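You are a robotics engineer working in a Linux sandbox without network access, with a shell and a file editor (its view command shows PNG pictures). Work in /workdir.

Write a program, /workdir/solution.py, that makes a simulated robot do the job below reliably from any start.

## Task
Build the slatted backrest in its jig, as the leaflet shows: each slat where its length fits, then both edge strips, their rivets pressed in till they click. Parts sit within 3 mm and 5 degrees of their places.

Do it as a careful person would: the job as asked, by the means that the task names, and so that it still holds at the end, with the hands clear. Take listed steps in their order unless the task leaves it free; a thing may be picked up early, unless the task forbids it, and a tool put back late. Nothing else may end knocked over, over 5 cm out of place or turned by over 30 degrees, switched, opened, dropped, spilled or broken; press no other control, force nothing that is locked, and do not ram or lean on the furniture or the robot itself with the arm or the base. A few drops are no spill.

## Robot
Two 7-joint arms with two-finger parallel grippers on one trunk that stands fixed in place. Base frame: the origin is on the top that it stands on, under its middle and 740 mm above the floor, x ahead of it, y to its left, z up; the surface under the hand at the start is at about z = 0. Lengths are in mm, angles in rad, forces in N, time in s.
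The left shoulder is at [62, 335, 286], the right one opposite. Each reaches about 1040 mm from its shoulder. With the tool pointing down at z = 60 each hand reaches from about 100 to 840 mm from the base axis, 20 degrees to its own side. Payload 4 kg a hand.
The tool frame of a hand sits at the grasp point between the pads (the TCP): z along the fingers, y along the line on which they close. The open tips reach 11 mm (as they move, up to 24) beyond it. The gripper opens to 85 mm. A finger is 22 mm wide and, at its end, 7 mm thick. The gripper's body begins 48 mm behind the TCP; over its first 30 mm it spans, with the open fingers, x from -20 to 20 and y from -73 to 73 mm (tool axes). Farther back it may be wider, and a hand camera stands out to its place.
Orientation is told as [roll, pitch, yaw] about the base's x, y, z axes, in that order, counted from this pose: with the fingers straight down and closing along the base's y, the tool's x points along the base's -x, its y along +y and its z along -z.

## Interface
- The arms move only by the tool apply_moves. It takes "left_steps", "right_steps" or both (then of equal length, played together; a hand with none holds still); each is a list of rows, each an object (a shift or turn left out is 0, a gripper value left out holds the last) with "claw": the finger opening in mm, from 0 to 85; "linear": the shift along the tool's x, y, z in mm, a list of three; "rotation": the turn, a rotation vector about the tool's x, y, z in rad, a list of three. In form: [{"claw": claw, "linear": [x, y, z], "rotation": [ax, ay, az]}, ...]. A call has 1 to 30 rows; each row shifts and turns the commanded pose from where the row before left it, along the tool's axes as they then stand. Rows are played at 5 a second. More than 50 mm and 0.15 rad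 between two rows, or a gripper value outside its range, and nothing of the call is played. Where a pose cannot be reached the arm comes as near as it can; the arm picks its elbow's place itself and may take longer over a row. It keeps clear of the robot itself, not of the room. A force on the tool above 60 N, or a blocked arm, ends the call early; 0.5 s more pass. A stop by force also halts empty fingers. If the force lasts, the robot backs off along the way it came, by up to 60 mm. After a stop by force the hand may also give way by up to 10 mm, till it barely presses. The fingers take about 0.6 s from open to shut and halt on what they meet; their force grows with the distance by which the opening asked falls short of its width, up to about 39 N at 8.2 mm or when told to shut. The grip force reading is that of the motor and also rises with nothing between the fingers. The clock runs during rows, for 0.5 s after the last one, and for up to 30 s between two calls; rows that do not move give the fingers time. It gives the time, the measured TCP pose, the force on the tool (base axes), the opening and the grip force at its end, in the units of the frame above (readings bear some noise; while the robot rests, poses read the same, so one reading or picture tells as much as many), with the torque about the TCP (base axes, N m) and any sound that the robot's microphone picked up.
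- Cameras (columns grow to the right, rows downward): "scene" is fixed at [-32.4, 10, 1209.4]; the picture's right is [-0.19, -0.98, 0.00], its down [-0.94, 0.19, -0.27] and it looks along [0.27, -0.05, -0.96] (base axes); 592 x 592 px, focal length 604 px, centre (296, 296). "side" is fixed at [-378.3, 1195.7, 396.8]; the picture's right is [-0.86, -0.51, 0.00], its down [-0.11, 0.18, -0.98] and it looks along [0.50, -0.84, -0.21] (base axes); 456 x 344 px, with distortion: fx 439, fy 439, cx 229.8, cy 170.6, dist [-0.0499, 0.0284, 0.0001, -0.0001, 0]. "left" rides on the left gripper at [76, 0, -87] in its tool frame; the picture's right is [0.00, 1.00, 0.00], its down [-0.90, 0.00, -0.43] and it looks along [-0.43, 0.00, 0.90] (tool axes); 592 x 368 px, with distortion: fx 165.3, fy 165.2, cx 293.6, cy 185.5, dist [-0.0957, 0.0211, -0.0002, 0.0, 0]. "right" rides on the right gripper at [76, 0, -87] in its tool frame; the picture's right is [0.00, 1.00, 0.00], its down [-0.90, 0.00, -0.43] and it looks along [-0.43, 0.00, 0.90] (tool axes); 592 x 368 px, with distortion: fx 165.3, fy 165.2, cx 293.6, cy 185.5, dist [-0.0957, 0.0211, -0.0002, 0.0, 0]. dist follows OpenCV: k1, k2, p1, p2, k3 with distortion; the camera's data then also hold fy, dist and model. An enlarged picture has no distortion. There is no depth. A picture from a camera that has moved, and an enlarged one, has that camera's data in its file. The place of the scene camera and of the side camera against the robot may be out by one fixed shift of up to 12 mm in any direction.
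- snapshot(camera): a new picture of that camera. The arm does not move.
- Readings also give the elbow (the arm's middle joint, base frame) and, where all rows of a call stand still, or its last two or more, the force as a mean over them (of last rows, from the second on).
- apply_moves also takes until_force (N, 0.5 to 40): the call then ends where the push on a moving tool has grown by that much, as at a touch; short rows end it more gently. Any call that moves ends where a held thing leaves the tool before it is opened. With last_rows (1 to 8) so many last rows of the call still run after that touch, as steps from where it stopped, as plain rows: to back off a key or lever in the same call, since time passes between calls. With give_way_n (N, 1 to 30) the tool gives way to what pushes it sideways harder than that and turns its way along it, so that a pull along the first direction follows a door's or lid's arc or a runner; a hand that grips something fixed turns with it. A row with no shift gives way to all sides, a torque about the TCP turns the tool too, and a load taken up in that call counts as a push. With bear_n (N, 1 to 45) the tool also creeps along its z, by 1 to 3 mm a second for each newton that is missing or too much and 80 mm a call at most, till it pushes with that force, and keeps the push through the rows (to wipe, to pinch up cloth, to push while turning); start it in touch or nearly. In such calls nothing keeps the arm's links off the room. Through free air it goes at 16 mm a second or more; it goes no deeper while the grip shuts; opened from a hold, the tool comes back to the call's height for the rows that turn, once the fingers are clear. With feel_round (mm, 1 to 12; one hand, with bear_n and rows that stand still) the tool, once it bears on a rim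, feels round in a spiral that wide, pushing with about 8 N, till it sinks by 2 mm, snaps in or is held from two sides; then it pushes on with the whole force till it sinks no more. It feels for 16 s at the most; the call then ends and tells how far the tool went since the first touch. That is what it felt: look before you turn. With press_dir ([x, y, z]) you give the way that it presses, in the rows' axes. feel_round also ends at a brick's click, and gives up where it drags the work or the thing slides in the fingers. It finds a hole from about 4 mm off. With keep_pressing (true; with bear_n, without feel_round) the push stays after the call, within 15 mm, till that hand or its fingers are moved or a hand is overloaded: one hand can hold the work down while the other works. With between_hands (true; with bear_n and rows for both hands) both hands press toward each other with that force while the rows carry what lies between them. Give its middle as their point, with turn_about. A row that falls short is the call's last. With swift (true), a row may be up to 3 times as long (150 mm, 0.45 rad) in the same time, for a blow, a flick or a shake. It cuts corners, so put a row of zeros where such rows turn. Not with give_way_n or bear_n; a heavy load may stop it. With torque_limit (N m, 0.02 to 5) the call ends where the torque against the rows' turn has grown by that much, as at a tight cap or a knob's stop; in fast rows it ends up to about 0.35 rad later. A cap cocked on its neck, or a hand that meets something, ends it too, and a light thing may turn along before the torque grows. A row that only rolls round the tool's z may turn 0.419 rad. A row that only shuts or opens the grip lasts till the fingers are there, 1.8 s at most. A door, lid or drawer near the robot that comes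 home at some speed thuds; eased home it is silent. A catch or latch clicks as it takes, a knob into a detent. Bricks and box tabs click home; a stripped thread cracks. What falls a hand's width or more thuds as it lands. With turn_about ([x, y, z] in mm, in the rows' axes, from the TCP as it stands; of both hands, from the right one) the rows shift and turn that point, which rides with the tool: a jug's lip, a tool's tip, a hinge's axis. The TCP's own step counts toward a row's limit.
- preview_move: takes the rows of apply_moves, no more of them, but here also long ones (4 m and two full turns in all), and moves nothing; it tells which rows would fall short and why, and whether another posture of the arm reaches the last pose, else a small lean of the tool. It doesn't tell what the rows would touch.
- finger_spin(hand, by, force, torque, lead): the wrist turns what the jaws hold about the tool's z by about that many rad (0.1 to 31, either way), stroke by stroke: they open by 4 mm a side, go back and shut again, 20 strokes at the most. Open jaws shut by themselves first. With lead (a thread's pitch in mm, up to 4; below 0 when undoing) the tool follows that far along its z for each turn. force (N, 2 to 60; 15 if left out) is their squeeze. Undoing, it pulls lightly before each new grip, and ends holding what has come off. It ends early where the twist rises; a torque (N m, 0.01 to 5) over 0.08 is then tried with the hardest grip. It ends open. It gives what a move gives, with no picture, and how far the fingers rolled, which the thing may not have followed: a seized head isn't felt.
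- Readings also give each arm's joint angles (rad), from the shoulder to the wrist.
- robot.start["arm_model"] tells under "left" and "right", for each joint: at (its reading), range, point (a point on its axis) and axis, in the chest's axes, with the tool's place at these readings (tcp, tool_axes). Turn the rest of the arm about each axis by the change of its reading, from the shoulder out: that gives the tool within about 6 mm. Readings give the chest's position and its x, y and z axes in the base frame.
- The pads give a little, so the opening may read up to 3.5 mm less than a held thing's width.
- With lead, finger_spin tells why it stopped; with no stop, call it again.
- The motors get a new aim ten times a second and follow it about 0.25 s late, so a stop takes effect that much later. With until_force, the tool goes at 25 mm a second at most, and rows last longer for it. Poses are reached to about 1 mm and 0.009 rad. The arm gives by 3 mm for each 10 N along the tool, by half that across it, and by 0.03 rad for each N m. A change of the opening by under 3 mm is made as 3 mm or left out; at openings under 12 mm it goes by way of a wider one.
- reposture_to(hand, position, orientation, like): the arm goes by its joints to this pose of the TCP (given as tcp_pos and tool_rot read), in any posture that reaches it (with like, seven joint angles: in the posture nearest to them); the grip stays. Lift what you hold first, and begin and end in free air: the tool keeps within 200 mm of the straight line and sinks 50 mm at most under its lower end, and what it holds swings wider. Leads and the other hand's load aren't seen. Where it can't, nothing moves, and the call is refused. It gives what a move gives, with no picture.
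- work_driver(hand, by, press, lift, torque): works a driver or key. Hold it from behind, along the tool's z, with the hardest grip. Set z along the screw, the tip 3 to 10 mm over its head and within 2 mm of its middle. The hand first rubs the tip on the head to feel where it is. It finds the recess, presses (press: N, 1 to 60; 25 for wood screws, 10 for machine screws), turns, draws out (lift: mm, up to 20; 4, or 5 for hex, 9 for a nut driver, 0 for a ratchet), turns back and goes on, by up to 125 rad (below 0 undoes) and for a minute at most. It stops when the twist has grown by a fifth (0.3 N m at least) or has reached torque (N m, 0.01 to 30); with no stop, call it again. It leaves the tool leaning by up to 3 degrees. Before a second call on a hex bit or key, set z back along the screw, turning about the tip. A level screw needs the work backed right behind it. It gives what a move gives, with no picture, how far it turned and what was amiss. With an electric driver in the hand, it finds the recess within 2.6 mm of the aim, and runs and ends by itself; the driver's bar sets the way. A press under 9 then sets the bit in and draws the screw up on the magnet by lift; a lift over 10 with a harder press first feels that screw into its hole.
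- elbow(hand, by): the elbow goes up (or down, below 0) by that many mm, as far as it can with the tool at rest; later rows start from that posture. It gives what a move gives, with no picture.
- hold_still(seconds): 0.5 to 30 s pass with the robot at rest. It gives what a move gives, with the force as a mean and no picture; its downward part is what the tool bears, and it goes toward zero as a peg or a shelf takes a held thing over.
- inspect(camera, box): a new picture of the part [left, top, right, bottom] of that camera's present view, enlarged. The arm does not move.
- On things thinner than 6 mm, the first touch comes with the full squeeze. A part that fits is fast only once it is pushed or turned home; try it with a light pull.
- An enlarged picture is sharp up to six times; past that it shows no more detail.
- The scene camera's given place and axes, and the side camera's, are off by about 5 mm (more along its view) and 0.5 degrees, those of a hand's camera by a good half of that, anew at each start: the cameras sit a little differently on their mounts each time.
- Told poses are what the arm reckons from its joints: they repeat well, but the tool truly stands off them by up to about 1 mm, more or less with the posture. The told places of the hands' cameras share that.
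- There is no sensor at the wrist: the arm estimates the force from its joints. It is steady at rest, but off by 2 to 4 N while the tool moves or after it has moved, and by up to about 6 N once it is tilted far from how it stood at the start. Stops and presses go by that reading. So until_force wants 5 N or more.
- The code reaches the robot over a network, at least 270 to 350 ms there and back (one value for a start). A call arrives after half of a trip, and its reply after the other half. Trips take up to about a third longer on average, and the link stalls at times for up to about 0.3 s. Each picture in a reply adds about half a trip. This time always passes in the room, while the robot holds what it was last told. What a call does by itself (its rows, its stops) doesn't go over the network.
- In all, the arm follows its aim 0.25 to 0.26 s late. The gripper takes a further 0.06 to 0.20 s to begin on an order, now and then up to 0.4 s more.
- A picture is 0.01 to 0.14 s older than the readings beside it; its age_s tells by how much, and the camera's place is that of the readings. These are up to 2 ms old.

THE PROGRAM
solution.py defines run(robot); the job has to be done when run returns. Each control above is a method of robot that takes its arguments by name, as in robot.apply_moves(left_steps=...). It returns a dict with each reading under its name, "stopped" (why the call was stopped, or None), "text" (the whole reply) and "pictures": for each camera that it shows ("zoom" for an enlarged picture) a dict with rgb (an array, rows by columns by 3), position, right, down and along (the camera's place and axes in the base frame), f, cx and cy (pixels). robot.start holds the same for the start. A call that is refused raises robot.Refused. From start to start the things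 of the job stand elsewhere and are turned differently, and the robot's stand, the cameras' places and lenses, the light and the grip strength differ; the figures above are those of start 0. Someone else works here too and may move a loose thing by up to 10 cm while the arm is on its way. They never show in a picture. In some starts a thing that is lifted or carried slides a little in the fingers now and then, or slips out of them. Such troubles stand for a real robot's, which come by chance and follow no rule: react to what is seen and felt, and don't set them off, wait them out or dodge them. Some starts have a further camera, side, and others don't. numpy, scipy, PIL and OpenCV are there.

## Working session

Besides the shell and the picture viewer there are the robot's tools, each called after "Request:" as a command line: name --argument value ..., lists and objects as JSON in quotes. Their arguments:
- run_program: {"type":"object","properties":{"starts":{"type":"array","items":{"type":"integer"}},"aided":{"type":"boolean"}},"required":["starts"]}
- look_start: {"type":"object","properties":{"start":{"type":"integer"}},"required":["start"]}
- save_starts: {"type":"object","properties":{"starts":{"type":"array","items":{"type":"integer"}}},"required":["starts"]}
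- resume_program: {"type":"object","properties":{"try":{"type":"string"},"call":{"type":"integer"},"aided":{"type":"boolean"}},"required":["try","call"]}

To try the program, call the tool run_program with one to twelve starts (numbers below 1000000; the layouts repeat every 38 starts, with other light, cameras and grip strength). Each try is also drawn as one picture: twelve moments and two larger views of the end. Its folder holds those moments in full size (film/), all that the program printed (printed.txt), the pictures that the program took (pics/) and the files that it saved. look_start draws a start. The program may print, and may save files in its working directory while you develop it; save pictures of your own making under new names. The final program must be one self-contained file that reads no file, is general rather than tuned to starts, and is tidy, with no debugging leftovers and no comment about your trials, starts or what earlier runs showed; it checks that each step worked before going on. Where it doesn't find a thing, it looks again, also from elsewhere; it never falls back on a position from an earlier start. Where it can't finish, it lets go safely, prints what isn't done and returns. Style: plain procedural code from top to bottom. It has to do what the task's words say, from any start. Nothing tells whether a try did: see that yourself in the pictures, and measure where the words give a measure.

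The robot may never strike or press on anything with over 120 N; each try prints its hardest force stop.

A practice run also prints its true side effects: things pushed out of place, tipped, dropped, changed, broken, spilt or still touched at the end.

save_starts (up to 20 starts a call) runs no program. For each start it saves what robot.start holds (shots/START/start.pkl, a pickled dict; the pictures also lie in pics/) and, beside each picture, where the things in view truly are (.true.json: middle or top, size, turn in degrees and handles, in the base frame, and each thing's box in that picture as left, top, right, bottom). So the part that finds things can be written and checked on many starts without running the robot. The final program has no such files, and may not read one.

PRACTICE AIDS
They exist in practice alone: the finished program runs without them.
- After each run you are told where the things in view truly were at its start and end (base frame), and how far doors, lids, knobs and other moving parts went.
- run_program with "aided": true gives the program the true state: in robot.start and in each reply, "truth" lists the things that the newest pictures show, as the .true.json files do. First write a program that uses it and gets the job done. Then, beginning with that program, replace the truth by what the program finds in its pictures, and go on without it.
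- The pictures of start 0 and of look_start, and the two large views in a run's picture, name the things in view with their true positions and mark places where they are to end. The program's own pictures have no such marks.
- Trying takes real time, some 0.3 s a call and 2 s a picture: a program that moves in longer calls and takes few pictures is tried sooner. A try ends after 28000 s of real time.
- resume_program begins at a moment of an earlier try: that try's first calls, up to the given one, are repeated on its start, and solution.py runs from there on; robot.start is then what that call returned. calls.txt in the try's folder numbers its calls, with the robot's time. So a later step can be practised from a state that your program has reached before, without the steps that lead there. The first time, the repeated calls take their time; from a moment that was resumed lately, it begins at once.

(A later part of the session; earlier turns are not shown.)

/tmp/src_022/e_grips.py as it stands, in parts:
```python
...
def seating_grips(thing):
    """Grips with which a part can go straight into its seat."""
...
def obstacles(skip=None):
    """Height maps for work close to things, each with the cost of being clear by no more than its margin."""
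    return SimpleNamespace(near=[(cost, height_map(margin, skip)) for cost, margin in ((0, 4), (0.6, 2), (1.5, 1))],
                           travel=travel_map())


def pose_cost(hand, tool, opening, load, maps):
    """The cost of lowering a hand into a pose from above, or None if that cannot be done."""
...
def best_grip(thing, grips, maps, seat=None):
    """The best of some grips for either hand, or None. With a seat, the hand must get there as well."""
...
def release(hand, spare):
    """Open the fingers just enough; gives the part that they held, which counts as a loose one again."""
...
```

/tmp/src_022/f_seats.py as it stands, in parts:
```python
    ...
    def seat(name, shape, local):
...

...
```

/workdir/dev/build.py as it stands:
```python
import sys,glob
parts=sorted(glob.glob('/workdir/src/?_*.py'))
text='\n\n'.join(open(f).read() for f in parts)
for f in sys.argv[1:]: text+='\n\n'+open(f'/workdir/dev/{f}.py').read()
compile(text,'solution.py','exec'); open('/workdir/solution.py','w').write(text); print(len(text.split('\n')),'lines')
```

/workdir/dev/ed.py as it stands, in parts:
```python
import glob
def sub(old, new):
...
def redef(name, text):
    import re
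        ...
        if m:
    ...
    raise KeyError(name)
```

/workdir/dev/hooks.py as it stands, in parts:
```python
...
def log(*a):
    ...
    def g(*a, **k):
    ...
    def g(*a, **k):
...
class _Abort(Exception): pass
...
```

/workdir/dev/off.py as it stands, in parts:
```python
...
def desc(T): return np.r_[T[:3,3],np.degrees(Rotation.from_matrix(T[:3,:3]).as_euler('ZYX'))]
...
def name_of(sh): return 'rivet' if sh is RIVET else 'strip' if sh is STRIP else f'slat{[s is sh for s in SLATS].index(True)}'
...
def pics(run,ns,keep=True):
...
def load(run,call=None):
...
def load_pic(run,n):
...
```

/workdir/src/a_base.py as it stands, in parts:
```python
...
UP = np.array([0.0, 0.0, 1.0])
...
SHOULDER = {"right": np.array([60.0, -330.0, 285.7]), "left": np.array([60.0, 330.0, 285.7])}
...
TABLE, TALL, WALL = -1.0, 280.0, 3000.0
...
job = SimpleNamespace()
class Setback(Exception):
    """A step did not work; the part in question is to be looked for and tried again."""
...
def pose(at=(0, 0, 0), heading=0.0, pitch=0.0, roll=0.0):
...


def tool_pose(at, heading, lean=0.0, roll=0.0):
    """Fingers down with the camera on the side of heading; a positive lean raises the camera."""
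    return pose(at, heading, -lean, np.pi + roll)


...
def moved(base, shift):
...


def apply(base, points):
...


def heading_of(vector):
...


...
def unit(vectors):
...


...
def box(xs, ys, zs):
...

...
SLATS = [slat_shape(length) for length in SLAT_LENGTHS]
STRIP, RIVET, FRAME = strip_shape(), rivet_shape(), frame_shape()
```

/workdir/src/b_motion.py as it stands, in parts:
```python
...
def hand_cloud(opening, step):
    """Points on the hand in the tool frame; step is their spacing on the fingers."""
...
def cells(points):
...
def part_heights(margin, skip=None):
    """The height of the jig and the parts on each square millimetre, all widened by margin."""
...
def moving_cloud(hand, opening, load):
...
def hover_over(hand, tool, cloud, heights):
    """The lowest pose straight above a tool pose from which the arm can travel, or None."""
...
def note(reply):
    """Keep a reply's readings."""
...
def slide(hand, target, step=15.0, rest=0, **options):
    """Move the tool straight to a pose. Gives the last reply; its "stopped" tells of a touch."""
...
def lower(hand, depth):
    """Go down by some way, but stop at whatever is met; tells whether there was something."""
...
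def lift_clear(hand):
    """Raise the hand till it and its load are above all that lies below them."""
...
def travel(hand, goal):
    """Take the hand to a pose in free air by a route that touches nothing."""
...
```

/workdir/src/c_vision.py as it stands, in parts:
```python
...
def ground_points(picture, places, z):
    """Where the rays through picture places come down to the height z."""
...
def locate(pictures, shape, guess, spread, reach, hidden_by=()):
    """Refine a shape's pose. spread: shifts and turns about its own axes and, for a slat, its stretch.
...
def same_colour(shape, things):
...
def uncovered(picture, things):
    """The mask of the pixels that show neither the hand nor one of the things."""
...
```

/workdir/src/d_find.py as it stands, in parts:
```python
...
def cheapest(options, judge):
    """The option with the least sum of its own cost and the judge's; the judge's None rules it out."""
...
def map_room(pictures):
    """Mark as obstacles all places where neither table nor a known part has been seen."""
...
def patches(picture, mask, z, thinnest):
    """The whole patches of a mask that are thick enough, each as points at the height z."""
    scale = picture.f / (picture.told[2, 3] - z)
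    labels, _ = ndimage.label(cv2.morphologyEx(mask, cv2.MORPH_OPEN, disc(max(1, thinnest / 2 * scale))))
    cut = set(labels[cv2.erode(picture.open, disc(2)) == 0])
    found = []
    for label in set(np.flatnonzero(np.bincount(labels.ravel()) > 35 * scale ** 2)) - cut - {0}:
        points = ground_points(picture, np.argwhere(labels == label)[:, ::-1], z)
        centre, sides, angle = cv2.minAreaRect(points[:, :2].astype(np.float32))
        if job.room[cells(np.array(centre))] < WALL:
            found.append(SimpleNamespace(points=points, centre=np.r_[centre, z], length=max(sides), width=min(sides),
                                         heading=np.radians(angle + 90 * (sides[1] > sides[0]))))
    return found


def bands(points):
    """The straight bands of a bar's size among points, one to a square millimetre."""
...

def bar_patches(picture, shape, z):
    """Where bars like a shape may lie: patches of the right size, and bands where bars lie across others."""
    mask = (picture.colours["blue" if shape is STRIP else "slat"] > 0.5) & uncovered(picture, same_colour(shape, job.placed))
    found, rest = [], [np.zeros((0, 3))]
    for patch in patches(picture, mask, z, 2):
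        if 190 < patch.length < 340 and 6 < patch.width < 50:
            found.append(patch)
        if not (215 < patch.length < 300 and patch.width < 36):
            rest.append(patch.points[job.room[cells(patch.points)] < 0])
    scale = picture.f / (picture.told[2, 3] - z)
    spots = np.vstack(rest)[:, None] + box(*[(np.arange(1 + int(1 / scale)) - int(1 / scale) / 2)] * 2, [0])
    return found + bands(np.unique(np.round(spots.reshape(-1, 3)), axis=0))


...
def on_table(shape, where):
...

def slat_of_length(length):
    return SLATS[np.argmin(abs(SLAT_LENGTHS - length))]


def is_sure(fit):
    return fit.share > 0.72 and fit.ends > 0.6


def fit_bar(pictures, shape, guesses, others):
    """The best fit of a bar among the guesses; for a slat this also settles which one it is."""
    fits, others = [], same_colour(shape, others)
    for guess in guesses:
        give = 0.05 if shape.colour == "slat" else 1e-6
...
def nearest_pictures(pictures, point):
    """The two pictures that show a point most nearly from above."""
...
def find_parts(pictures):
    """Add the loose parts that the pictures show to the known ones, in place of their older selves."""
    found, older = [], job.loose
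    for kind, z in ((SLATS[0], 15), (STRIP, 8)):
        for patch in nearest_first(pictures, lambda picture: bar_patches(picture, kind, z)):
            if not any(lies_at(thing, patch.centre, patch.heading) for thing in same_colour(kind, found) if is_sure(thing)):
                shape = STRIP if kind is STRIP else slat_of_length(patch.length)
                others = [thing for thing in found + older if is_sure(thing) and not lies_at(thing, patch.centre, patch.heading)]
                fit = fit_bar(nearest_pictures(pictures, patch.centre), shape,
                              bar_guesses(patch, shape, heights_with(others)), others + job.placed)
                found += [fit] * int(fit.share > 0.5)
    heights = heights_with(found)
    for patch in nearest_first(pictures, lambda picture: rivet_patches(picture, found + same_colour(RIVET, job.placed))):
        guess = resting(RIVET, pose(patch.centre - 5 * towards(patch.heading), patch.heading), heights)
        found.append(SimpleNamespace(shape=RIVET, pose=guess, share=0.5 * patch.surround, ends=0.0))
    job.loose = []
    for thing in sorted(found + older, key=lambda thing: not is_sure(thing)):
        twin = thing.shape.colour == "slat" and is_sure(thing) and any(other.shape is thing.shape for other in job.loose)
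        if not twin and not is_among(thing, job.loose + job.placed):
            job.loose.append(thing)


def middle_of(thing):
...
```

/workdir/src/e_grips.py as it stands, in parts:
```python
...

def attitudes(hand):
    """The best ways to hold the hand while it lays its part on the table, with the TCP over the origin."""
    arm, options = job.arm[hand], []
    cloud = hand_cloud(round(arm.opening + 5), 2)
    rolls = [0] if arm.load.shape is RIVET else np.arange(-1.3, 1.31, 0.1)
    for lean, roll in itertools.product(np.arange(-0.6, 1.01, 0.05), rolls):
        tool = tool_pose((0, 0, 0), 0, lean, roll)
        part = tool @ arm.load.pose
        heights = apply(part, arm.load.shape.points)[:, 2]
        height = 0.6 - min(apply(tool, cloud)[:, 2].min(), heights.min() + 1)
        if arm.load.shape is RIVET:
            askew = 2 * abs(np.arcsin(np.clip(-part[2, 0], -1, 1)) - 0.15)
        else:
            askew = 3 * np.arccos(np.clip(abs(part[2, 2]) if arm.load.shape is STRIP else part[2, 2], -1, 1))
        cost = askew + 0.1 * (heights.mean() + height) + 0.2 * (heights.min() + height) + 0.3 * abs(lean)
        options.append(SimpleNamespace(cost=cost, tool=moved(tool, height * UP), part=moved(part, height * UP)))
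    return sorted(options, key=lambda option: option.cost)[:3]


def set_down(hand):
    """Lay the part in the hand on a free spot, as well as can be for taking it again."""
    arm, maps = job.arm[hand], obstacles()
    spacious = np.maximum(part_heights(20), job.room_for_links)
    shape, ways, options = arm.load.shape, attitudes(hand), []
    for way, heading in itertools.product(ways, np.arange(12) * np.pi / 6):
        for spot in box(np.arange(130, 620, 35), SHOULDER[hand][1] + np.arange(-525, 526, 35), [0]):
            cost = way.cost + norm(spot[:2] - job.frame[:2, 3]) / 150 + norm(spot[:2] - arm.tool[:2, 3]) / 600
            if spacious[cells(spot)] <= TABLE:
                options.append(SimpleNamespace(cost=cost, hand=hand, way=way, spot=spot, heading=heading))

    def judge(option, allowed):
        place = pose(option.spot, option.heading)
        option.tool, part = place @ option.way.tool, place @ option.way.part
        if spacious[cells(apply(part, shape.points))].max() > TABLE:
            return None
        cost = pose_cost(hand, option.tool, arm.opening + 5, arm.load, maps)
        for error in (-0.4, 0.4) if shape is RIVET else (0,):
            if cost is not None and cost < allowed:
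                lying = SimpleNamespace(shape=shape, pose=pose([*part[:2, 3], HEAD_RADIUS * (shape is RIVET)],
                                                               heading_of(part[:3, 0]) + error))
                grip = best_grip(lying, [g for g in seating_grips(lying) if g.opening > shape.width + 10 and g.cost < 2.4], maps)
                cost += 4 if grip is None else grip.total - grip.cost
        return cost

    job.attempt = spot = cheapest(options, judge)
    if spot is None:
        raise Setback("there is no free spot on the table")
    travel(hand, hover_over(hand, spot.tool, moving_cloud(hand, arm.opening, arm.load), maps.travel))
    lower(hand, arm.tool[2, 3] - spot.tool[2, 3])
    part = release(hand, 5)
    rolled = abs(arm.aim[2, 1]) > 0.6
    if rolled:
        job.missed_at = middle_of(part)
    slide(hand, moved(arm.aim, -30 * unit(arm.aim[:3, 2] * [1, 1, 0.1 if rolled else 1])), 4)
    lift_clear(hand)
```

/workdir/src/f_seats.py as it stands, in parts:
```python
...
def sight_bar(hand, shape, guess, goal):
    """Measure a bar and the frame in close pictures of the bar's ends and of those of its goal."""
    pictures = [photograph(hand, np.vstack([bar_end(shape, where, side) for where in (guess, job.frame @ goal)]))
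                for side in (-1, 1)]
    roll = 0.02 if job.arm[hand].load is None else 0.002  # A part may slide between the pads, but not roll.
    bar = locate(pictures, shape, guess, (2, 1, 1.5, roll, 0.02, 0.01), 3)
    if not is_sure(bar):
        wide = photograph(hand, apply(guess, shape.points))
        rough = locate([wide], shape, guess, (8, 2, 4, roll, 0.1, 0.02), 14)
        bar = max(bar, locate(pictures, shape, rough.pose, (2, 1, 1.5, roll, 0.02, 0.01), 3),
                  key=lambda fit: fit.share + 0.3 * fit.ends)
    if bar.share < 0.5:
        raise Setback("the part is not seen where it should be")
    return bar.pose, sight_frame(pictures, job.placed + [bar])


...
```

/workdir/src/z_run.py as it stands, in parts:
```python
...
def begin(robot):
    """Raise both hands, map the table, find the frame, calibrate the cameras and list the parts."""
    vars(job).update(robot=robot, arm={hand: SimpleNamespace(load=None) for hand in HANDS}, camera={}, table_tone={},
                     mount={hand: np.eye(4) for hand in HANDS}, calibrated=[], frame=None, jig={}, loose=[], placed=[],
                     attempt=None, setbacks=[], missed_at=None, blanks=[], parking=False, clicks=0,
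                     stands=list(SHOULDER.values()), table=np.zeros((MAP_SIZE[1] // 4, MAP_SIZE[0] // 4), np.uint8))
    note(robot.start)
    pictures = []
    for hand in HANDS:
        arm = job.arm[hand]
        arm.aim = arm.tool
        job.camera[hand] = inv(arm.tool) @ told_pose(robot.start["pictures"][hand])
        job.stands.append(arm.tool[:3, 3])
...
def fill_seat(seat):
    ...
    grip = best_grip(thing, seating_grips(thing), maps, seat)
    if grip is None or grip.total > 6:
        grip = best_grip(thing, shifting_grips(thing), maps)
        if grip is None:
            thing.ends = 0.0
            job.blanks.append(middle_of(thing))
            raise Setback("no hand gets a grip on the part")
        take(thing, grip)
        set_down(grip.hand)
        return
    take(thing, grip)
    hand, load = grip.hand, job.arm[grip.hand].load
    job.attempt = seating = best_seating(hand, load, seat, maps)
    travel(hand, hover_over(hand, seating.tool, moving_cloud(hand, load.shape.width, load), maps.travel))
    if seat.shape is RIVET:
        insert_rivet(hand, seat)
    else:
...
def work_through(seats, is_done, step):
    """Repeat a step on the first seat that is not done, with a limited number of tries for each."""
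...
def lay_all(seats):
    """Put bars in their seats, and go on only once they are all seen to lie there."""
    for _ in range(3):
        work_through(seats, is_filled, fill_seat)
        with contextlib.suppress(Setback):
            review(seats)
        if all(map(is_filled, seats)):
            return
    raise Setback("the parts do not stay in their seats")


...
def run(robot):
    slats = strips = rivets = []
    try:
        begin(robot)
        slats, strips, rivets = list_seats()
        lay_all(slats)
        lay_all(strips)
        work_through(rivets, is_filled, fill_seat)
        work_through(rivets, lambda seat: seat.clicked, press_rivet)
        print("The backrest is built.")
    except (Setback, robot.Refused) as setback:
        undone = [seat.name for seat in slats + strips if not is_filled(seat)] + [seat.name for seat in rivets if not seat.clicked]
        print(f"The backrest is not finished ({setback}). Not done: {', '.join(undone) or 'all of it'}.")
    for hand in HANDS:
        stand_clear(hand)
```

View /workdir/view/a.png

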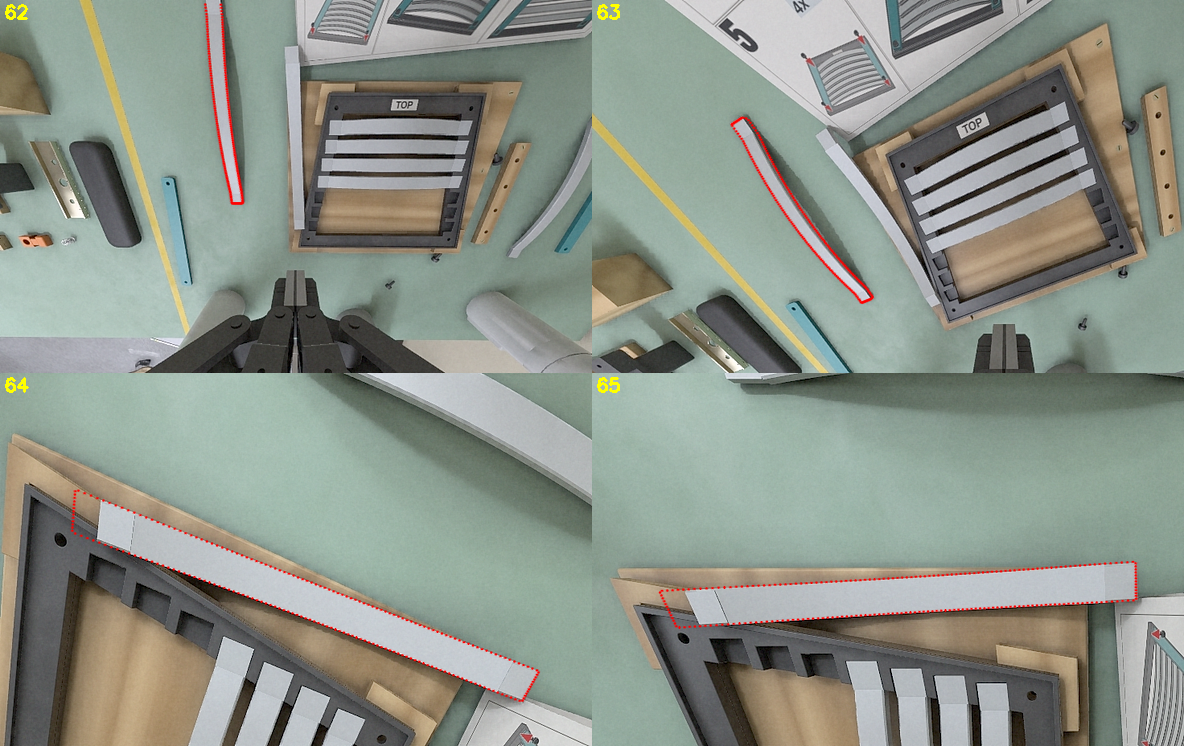

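```bash
cd /workdir; cat > /tmp/e1.py <<'EOF'
exec(open('/workdir/dev/ed.py').read())
redef('bar_patches', '''
def bar_patches(picture, shape, z):
    """Where bars like a shape may lie: patches of the right size, and bands where bars lie across others."""
    mask = (picture.colours["blue" if shape is STRIP else "slat"] > 0.5) & uncovered(picture, same_colour(shape, job.placed))
    whole = patches(picture, mask, z, 2)
    mask[mask > 0] = job.room[cells(ground_points(picture, np.argwhere(mask)[:, ::-1], z))] < 0
    over_table = patches(picture, mask, z, 2)
    found = [patch for patch in whole + over_table if 190 < patch.length < 340 and 6 < patch.width < 50]
    tangled = [patch.points for patch in over_table if not (215 < patch.length < 300 and patch.width < 36)]
    scale = picture.f / (picture.told[2, 3] - z)
    spots = np.vstack([np.zeros((0, 3))] + tangled)[:, None] + box(*[np.arange(1 + int(1 / scale)) - int(1 / scale) / 2] * 2, [0])
    return found + bands(np.unique(np.round(spots.reshape(-1, 3)), axis=0))
''')
redef('slat_of_length', '''
def missing_slats():
    return [slat for slat in SLATS if all(seat.shape is not slat for seat in job.placed)] or SLATS


def slat_of_length(length):
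    return min(missing_slats(), key=lambda slat: abs(slat.length - length))
''')
redef('is_sure', '''
def is_sure(fit):
    return fit.share > 0.72 and fit.ends > 0.6


def quality(fit):
    return fit.share + 0.3 * fit.ends
''')
redef('fit_bar', '''
def fit_slat(pictures, shape, guess, others):
    """Fit a slat and settle which one it is. If its ends are not clear, either end is held and each length tried."""
    def refit(slat, where):
        return locate(pictures, slat, where, (1, 1, 1, 0.02, 0.01, 0.01), 1.5, others)

    rough = locate(pictures, shape, guess, (6, 4, 4, 0.05, 0.05, 0.05, 0.05), 10, others)
    fit = refit(slat_of_length(shape.length * rough.stretch), rough.pose)
    if fit.share < 0.6 or fit.ends > 0.6:
        return fit
    return max((refit(slat, rough.pose @ pose((side * (slat.length - shape.length * rough.stretch) / 2, 0, 0)))
                for slat in missing_slats() for side in (-1, 1)), key=quality)


def fit_bar(pictures, shape, guesses, others):
    """The best fit of a bar among the guesses."""
    fits, others = [], same_colour(shape, others)
    for guess in guesses:
        if shape is STRIP:
            fits.append(locate(pictures, shape, guess, (6, 4, 4, 0.05, 0.05, 0.05), 10, others))
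        else:
            fits.append(fit_slat(pictures, shape, guess, others))
        if is_sure(fits[-1]):
            break
    fit = max(fits, key=quality)
    heading, pitch, roll = Rotation.from_matrix(fit.pose[:3, :3]).as_euler("ZYX")
    if abs(pitch) < 0.03 and abs(np.sin(2 * roll)) < 0.25 and apply(fit.pose, fit.shape.points)[:, 2].min() < 5:
        fit.pose = on_table(fit.shape, pose(fit.pose[:3, 3], heading, 0, round(2 * roll / np.pi) * np.pi / 2))
    return fit
''')
sub('''        bar = max(bar, locate(pictures, shape, rough.pose, (2, 1, 1.5, roll, 0.02, 0.01), 3),
                  key=lambda fit: fit.share + 0.3 * fit.ends)''', '''        bar = max(bar, locate(pictures, shape, rough.pose, (2, 1, 1.5, roll, 0.02, 0.01), 3), key=quality)''')
sub('''    found, older = [], job.loose
''', '''    found = []
    older = [thing for thing in job.loose if is_sure(thing) or not nearest_pictures(pictures, middle_of(thing))]
''')
sub('''def tool_pose(at, heading, lean=0.0, roll=0.0):''', '''def tool_pose(at, heading, lean=0.0):''')
sub('''pose(at, heading, -lean, np.pi + roll)''', '''pose(at, heading, -lean, np.pi)''')
redef('attitudes', '''
def attitudes(hand):
    """The best ways to hold the hand while it lays its part on the table, with the TCP over the origin.

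    A slat on its side is tipped till it falls on its feet, and one on its back till it falls on its side.
    The last way, with no tipping, is for when the others cannot be reached.
    """
    arm, options = job.arm[hand], []
    shape, steps = arm.load.shape, 0 if arm.load.shape is RIVET else 52
    for lean, roll in itertools.product(np.arange(-12, 21) * 0.05, np.arange(-steps, steps + 1) * 0.025):
        tool = pose(roll=roll) @ tool_pose((0, 0, 0), 0, lean)
        spare = 22 if abs(roll) > 0.6 and arm.opening < 12 else 5  # The arch needs room to swing down.
        part = tool @ arm.load.pose
        heights = apply(part, shape.points)[:, 2]
        height = 0.6 - min(apply(tool, hand_cloud(round(arm.opening + spare), 99))[:, 2].min(), heights.min() + 1)
        if shape is RIVET:
            askew = 2 * abs(np.arcsin(np.clip(-part[2, 0], -1, 1)) - 0.15)
        else:
            askew = 3 * np.arccos(np.clip(abs(part[2, 2]) if shape is STRIP else part[2, 2], -1, 1))
        cost = askew + 0.1 * (heights.mean() + height) + 0.2 * (heights.min() + height) + 0.3 * abs(lean)
        back = unit(tool[:3, 2] * [1, 1, 0]) * -45 if abs(roll) > 0.6 else tool[:3, 2] * -30
        options.append(SimpleNamespace(cost=cost, roll=roll, spare=spare, back=back,
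                                       tool=moved(tool, height * UP), part=moved(part, height * UP)))
    options.sort(key=lambda option: option.cost)
    plain = next(option for option in options[3:] if option.roll == 0)
    plain.cost += 10
    return options[:3] + [plain]
''')
redef('set_down', '''
def set_down(hand):
    """Lay the part in the hand on a free spot, as well as can be for taking it again."""
    arm, maps = job.arm[hand], obstacles()
    free, roomy = (np.maximum(part_heights(margin), job.room_for_links) <= TABLE for margin in (20, 45))
    shape, ways, options = arm.load.shape, attitudes(hand), []
    for spot in box(np.arange(165, 620, 35), SHOULDER[hand][1] + np.arange(-525, 526, 35), [0]):
        cost = (norm(spot[:2] - job.frame[:2, 3]) / 150 + norm(spot[:2] - arm.tool[:2, 3]) / 600
                + sum(1.5 for used in job.spots if norm(spot - used) < 60))
        if free[cells(spot)]:
            options += [SimpleNamespace(cost=cost + way.cost, hand=hand, way=way, place=pose(spot, heading))
                        for way in ways for heading in np.arange(12) * np.pi / 6]

    def judge(option, allowed):
        option.tool, option.back = option.place @ option.way.tool, option.place[:3, :3] @ option.way.back
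        part, opening = option.place @ option.way.part, arm.opening + option.way.spare
        under = cells(apply(part, shape.points))
        cost = pose_cost(hand, option.tool, opening, arm.load, maps) if free[under].all() else None
        if cost is None or pose_cost(hand, moved(option.tool, option.back), opening, None, maps) is None:
            return None
        cost += 0 if roomy[under].all() else 1.5
        for error in (-0.4, 0.4) if shape is RIVET else (0,):
            if cost < allowed:
                lying = SimpleNamespace(shape=shape, pose=on_table(shape, pose(
                    part[:3, 3], heading_of(part[:3, 0]) + error, -0.06 * (shape is RIVET))))
                grip = best_grip(lying, [g for g in seating_grips(lying) if g.opening > shape.width + 10 and g.cost < 2.4], maps)
                cost += 4 if grip is None else grip.total - grip.cost
        return cost

    job.attempt = spot = cheapest(options, judge)
    if spot is None:
        raise Setback("there is no free spot on the table")
    travel(hand, hover_over(hand, spot.tool, moving_cloud(hand, arm.opening, arm.load), maps.travel))
    lower(hand, arm.tool[2, 3] - spot.tool[2, 3])
    job.spots.append(spot.place[:3, 3])
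    part = release(hand, spot.way.spare)
    if abs(spot.way.roll) > 0.3:
        job.missed_at = middle_of(part)
    slide(hand, moved(arm.aim, spot.back), 4)
    lift_clear(hand)
''')
sub('''missed_at=None, blanks=[], parking''', '''missed_at=None, blanks=[], spots=[], parking''')
sub('''        if all(map(is_filled, seats)):
            return
''', '''        if all(map(is_filled, seats)):
            job.loose = [thing for thing in job.loose if thing.shape.colour != seats[0].shape.colour]
            return
''')
sub('''        work_through(rivets, is_filled, fill_seat)
''', '''        work_through(rivets, is_filled, fill_seat)
        job.loose = []
''')
EOF
python /tmp/e1.py
cat > dev/resume.py <<'EOF'
# python dev/resume.py RUN CALL : writes dev/_state.py (job state for resume_program)
import pickle,sys,glob,zlib,base64,re,numpy as np
from scipy.spatial.transform import Rotation
run,call=sys.argv[1],int(sys.argv[2])
d=pickle.load(open(f'/workdir/runs/{run}/job{call:04d}.pkl','rb'))
d['lens']={h:dict(d['lens'][h],rgb=np.zeros(np.shape(d['lens'][h]['rgb']),np.uint8)) for h in ('left','right')}
if 'jig' not in d:
    d['jig']={}
    for h,v in re.findall(r'calibrated (\w+) .*frame \[(.*)\]',open(f'/workdir/runs/{run}/log.txt').read()):
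        v=np.array(v.split(),float); T=np.eye(4); T[:3,:3]=Rotation.from_euler('ZYX',np.radians(v[3:])).as_matrix(); T[:3,3]=v[:3]; d['jig'][h]=T
d.setdefault('spots',[]); d['call']=call
blob=base64.b85encode(zlib.compress(pickle.dumps(d,4))).decode()
open('/workdir/dev/_state.py','w').write(f'''
import zlib as _z, base64 as _b
_S = _pk.loads(_z.decompress(_b.b85decode({blob!r})))
def _shape(n): return RIVET if n == 'rivet' else STRIP if n == 'strip' else SLATS[int(n[4])]
_list_seats = list_seats
def list_seats(): return _seats
def begin(robot):
    global _seats
    robot.start['pictures'] = _S['lens']; _n[0] = _S['n']; _calls[0] = _S['call']
    vars(job).update({{k: v for k, v in _S.items() if k not in ('lens', 'n', 'call')}}, robot=robot, attempt=None)
    job.loose = [SimpleNamespace(**dict(x, shape=_shape(x['shape']))) for x in _S['loose']]
    _seats = _list_seats(); job.placed = [s for s in sum(_seats, []) if s.name in _S['placed']]
    for s in _seats[2]: s.clicked = s.name in _S.get('clicked', ())
    map_room([]); note(robot.hold_still(seconds=0.5))
''')
print(len(blob), 'bytes; placed', d['placed'])
EOF
cat > /tmp/t1.py <<'EOF'
exec(open('/workdir/dev/off.py').read())
import time
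def parts():
    for x in job.loose:
        if x.shape is not RIVET: print('   ',name_of(x.shape),desc(x.pose),round(x.share,2),round(x.ends,2))
for run,ns in (('022_start14',(62,63)),('022_start14',(64,65)),('022_start14',(74,75)),('022_start14',(76,77,78,79,80,81)),('022_start0',(50,51)),('022_start0',(54,55))):
    load_pic(run,ns[0]); P=pics(run,ns); t=time.time(); find_parts(P); print(run,ns,round(time.time()-t,1)); parts()
EOF
python /tmp/t1.py
```

```text
022_start14 (62, 63) 3.0
    slat4 [404.12 155.59  43.8    3.25   0.53 179.26] 0.73 0.66
    slat6 [459.63 274.91   0.3    0.52   0.     0.  ] 0.73 0.76
    strip [242.48 409.36   0.3  175.99   0.     0.  ] 1.0 1.0
    slat5 [ 339.87 -340.74    0.3   174.35    0.      0.  ] 0.8 0.96
    strip [ 336.06 -433.      0.3   179.39    0.      0.  ] 0.8 1.0
022_start14 (64, 65) 1.6
    slat4 [ 409.08  154.54   37.14    3.15    0.18 -179.82] 0.91 0.62
    slat6 [461.3  271.36   0.3    0.4    0.     0.  ] 0.81 0.96
    strip [242.48 409.36   0.3  175.99   0.     0.  ] 1.0 1.0
    slat5 [ 339.87 -340.74    0.3   174.35    0.      0.  ] 0.8 0.96
    strip [ 336.06 -433.      0.3   179.39    0.      0.  ] 0.8 1.0
022_start14 (74, 75) 4.1
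    slat6 [461.13 271.27   0.3    0.46   0.     0.  ] 0.75 0.96
    strip [242.05 408.97   0.3  175.89   0.     0.  ] 1.0 1.0
    slat5 [ 339.87 -340.74    0.3   174.35    0.      0.  ] 0.8 0.96
    strip [ 336.06 -433.      0.3   179.39    0.      0.  ] 0.8 1.0
    slat4 [406.83 154.98  25.18   3.12  -0.3    0.85] 0.66 0.75
022_start14 (76, 77, 78, 79, 80, 81) 1.3
    slat5 [ 339.65 -340.62    0.3   174.34    0.      0.  ] 0.78 0.96
    slat4 [408.13 156.88  36.97   3.01   0.62 179.18] 0.92 0.88
    slat6 [461.78 273.88   0.3    0.34   0.     0.  ] 0.96 0.98
    strip [243.41 409.36   0.3  175.88   0.     0.  ] 0.93 0.99
    strip [ 335.94 -432.96    0.3   179.4     0.      0.  ] 0.86 1.0
022_start0 (50, 51) 2.6
    slat2 [ 143.27 -105.46   10.3    58.34    0.    -90.  ] 1.0 0.97
    slat5 [ 339.63 -338.38    0.3   176.48    0.      0.  ] 0.92 0.95
    strip [ 421.18 -502.26    0.3    30.84    0.      0.  ] 1.0 1.0
    slat6 [364.05 254.54   0.3  176.41   0.     0.  ] 0.78 0.97
    slat3 [370.99 209.81   0.3    0.13   0.     0.  ] 0.78 0.97
    slat4 [356.68 360.49   0.3  179.69   0.     0.  ] 0.8 0.97
    strip [419.76 426.     0.3   11.91   0.     0.  ] 0.8 0.97
022_start0 (54, 55) 0.0
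    slat5 [ 339.63 -338.38    0.3   176.48    0.      0.  ] 0.92 0.95
    strip [ 421.18 -502.26    0.3    30.84    0.      0.  ] 1.0 1.0
    slat6 [364.05 254.54   0.3  176.41   0.     0.  ] 0.78 0.97
    slat3 [370.99 209.81   0.3    0.13   0.     0.  ] 0.78 0.97
    slat4 [356.68 360.49   0.3  179.69   0.     0.  ] 0.8 0.97
    strip [419.76 426.     0.3   11.91   0.     0.  ] 0.8 0.97
    slat2 [ 571.81 -286.37    7.08  -15.3     0.99  -28.26] 1.0 0.0
```

```bash
cd /workdir; cat > dev/one.py <<'EOF'
_fill1 = fill_seat; _first = []
def fill_seat(seat):
    _first.append(seat.name)
    if seat.name != _first[0]: raise _Abort()
    _fill1(seat)
EOF
python dev/resume.py 022_start0 104; python dev/build.py hooks _state one
```

```text
9055 bytes; placed ['slat 1', 'slat 2']
1968 lines
```

Request:
resume_program --try "022_start0" --call 104

```text
start 0: the program ran to its end; ended at 332 s after 66 calls; force stops 0; side effects: none; picture: runs/031_start0/film.png
truly, at the start (base frame, mm): back slat middle [370.0, 209.0, 14.0], turned 0.0 degrees; back slat middle [363.0, 254.0, 14.0], turned -3.0 degrees; back slat middle [362.0, 321.0, 14.0], turned 2.0 degrees; back slat middle [356.0, 360.0, 14.0], turned 0.0 degrees; back slat middle [356.0, -290.0, 14.0], turned 0.0 degrees; back slat middle [339.0, -340.0, 14.0], turned -3.0 degrees; back slat middle [331.0, -401.0, 14.0], turned 0.0 degrees; edge strip middle [419.0, 425.0, 4.0], turned -78.0 degrees; edge strip middle [423.0, -502.0, 4.0], turned 121.0 degrees; push rivet middle [161.0, -254.0, 8.0], turned 143.0 degrees; push rivet middle [261.0, -265.0, 6.0], turned 45.0 degrees; push rivet middle [313.0, -213.0, 6.0], turned -47.0 degrees; push rivet middle [217.0, -235.0,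 6.0], turned 130.0 degrees; leaflet middle [668.0, 67.0, 133.0], turned -90.0 degrees; backrest frame middle [361.0, -15.0, 19.0], turned -90.0 degrees
truly, at the end (base frame, mm): back slat middle [370.0, 209.0, 14.0], turned 0.0 degrees; back slat middle [363.0, 254.0, 14.0], turned -3.0 degrees; back slat middle [418.0, -15.0, 30.0], turned 90.0 degrees; back slat middle [356.0, 360.0, 14.0], turned 0.0 degrees; back slat middle [446.0, -15.0, 30.0], turned 90.0 degrees; back slat middle [339.0, -340.0, 14.0], turned -3.0 degrees; back slat middle [390.0, -15.0, 30.0], turned -90.0 degrees; edge strip middle [419.0, 425.0, 4.0], turned -78.0 degrees; edge strip middle [423.0, -502.0, 4.0], turned 121.0 degrees; push rivet middle [161.0, -254.0, 8.0], turned 143.0 degrees; push rivet middle [261.0, -265.0, 6.0], turned 44.0 degrees; push rivet middle [313.0, -213.0, 6.0], turned -47.0 degrees; push rivet middle [217.0, -235.0, 6.0], turned 130.0 degrees; backrest frame middle [362.0, -15.0, 19.0], turned -90.0 degrees; leaflet middle [668.0, 67.0, 133.0], turned -90.0 degrees; arm pad middle [326.0, 520.0, 14.0], turned -90.0 degrees
ABORTED
events  clicks 0 106 s real 8 cpu
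```

```bash
cd /workdir; grep "^==\|^!!\|set down\|^took\|^examined\|part slat2\|plan\|reply" runs/031_start0/log.txt | grep -v "changed by as"| cut -c1-190; python dev/resume.py 022_start14 172; python dev/build.py hooks _state one
```

```text
== slat 3 pic 38 call 105 t 215.8
  part slat2 [ 333.57 -424.02   10.3     7.35    0.    -90.  ] 0.86 0.72
examined slat2 [ 335.2  -422.53   10.3     7.04    0.    -90.  ] 0.84/0.65 cpu 0.6
took slat2 right cost 1.7/1.7 [ 346.61 -397.97   28.32    7.04   17.19  180.  ] open 19 width 7.6 39.2 t 248.2
  plan right [array([ 391., -409.,  130.,   -2.,    0.,  180.]), array([ 585., -260.,   75.,   13.,    6., -115.])] 0.3
set down right cost 6.0/7.6 [ 585.   -260.     35.38   12.97    6.12 -114.85] open 0 [ 571.44 -253.39    8.99   -2.36   -0.41  -25.58] cpu 2.3 t 273.2
== slat 3 pic 44 call 128 t 273.2
  part slat2 [ 577.76 -292.01    0.3   171.33    0.      0.  ] 0.94 1.0
took slat2 right cost 0.2/0.2 [ 589.62 -293.82   45.2    -8.67    0.    180.  ] open 33 width 20.0 38.9 t 299.7
  plan right [array([310., -99.,  90., -47.,   0., 180.]), array([ 389.,  -27.,   84.,  -90.,    0., -180.])] 0.1
9240 bytes; placed ['slat 1', 'slat 2', 'slat 3', 'slat 4']
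1968 lines
```

Request:
resume_program --try "022_start14" --call 172

```text
start 14: the program ran to its end; ended at 499 s after 93 calls; force stops 0; side effects: none; picture: runs/032_start14/film.png
truly, at the start (base frame, mm): back slat middle [246.0, 205.0, 14.0], turned 12.0 degrees; back slat middle [461.0, 271.0, 14.0], turned 0.0 degrees; back slat middle [356.0, 310.0, 14.0], turned 0.0 degrees; back slat middle [369.0, 353.0, 14.0], turned 3.0 degrees; back slat middle [362.0, -290.0, 14.0], turned 0.0 degrees; back slat middle [340.0, -341.0, 14.0], turned -6.0 degrees; back slat middle [356.0, -390.0, 14.0], turned 0.0 degrees; edge strip middle [244.0, 408.0, 4.0], turned -94.0 degrees; edge strip middle [336.0, -434.0, 4.0], turned -91.0 degrees; push rivet middle [401.0, -204.0, 10.0], turned -126.0 degrees; push rivet middle [203.0, -159.0, 10.0], turned -165.0 degrees; push rivet middle [397.0, -489.0, 8.0], turned 43.0 degrees; push rivet middle [128.0, -72.0, 8.0], turned -142.0 degrees; backrest frame middle [361.0, -15.0, 19.0], turned -90.0 degrees; leaflet middle [642.0, -50.0, 133.0], turned -85.0 degrees; arm pad middle [326.0, 520.0, 14.0], turned -90.0 degrees
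truly, at the end (base frame, mm): back slat middle [362.0, -14.0, 30.0], turned 90.0 degrees; back slat middle [461.0, 271.0, 14.0], turned 0.0 degrees; back slat middle [418.0, -15.0, 30.0], turned 90.0 degrees; back slat middle [334.0, -15.0, 30.0], turned -90.0 degrees; back slat middle [446.0, -15.0, 30.0], turned 90.0 degrees; back slat middle [340.0, -341.0, 14.0], turned -6.0 degrees; back slat middle [390.0, -15.0, 30.0], turned 90.0 degrees; edge strip middle [244.0, 408.0, 4.0], turned -94.0 degrees; edge strip middle [336.0, -434.0, 4.0], turned -91.0 degrees; push rivet middle [401.0, -204.0, 10.0], turned -126.0 degrees; push rivet middle [203.0, -159.0, 10.0], turned -165.0 degrees; push rivet middle [397.0, -489.0, 8.0], turned 43.0 degrees; push rivet middle [128.0, -72.0, 8.0], turned -142.0 degrees; backrest frame middle [362.0, -15.0, 19.0], turned -90.0 degrees; leaflet middle [642.0, -50.0, 133.0], turned -85.0 degrees; arm pad middle [326.0, 520.0, 14.0], turned -90.0 degrees
truly, parts that move: way bar (green end pushed in: it drives in; red: o slides from -5 (shut) to 5 (open) mm: 5 at the start, 5 to 5 on the way, 5 at the end
ABORTED
events  clicks 0 191 s real 22 cpu
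```

```bash
cd /workdir; grep "^==\|^!!\|set down\|^took\|^examined\|part slat4\|plan\|reply" runs/032_start14/log.txt | grep -v "changed by as"| cut -c1-190
```

```text
== slat 5 pic 62 call 173 t 318.9
examined slat4 [ 407.43  154.42   37.3     3.16   -1.51 -179.77] 0.90/0.52 cpu 1.0
took slat4 right cost 1.4/1.4 [ 488.08  158.92   45.38 -176.84   17.19  180.  ] open 31 width 20.0 41.8 t 355.7
  plan right [array([307.,   9.,  90., 144.,   0., 180.]), array([ 286., -192.,  130.,   32.,    0.,  180.]), array([ 480., -540.,   73.,    7.,   12.,  117.])] 1.3
set down right cost 12.7/12.7 [ 480.   -540.     34.08    7.27   12.5   117.32] open 0 [ 556.87 -515.33   23.66 -158.71   -5.11 -119.02] cpu 3.1 t 380.4
== slat 5 pic 68 call 197 t 380.4
  plan right [array([ 479., -494.,   97.,    7.,   12.,  117.]), array([ 590., -456.,  313., -113.,    0.,  180.])] 0.1
  part slat4 [ 549.35 -508.95   10.3    24.22    0.     90.  ] 0.98 0.87
examined slat4 [ 548.96 -509.83   10.3    24.13    0.     90.  ] 0.84/0.73 cpu 0.6
took slat4 right cost 1.5/1.5 [ 567.08 -526.9    29.16   24.13    0.    180.  ] open 19 width 7.6 41.5 t 420.5
  plan right [array([ 375., -457.,  130.,  -22.,    0.,  180.]), array([ 480., -540.,  118.,    0.,    0.,  118.]), array([ 480., -540.,   73.,    0.,    0.,  118.])] 1.1
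set down right cost 8.4/8.4 [ 480.   -540.     33.54    0.      0.    118.41] open 0 [ 470.18 -545.66    5.59    0.09    0.92   28.24] cpu 2.9 t 441.5
== slat 5 pic 74 call 225 t 441.5
  part slat4 [ 471.27 -536.5     0.3     0.72    0.      0.  ] 0.99 1.0
took slat4 right cost 0.2/0.2 [ 483.27 -536.35   45.18    0.72    0.    180.  ] open 33 width 20.0 41.8 t 471.7
  plan right [array([ 393., -262.,  130.,   37.,    0.,  180.]), array([333.,  -3.,  84.,  90.,   0., 180.])] 0.3
```

```bash
cd /workdir; cp -r src /tmp/src_033; python dev/build.py hooks
```

```text
1945 lines
```

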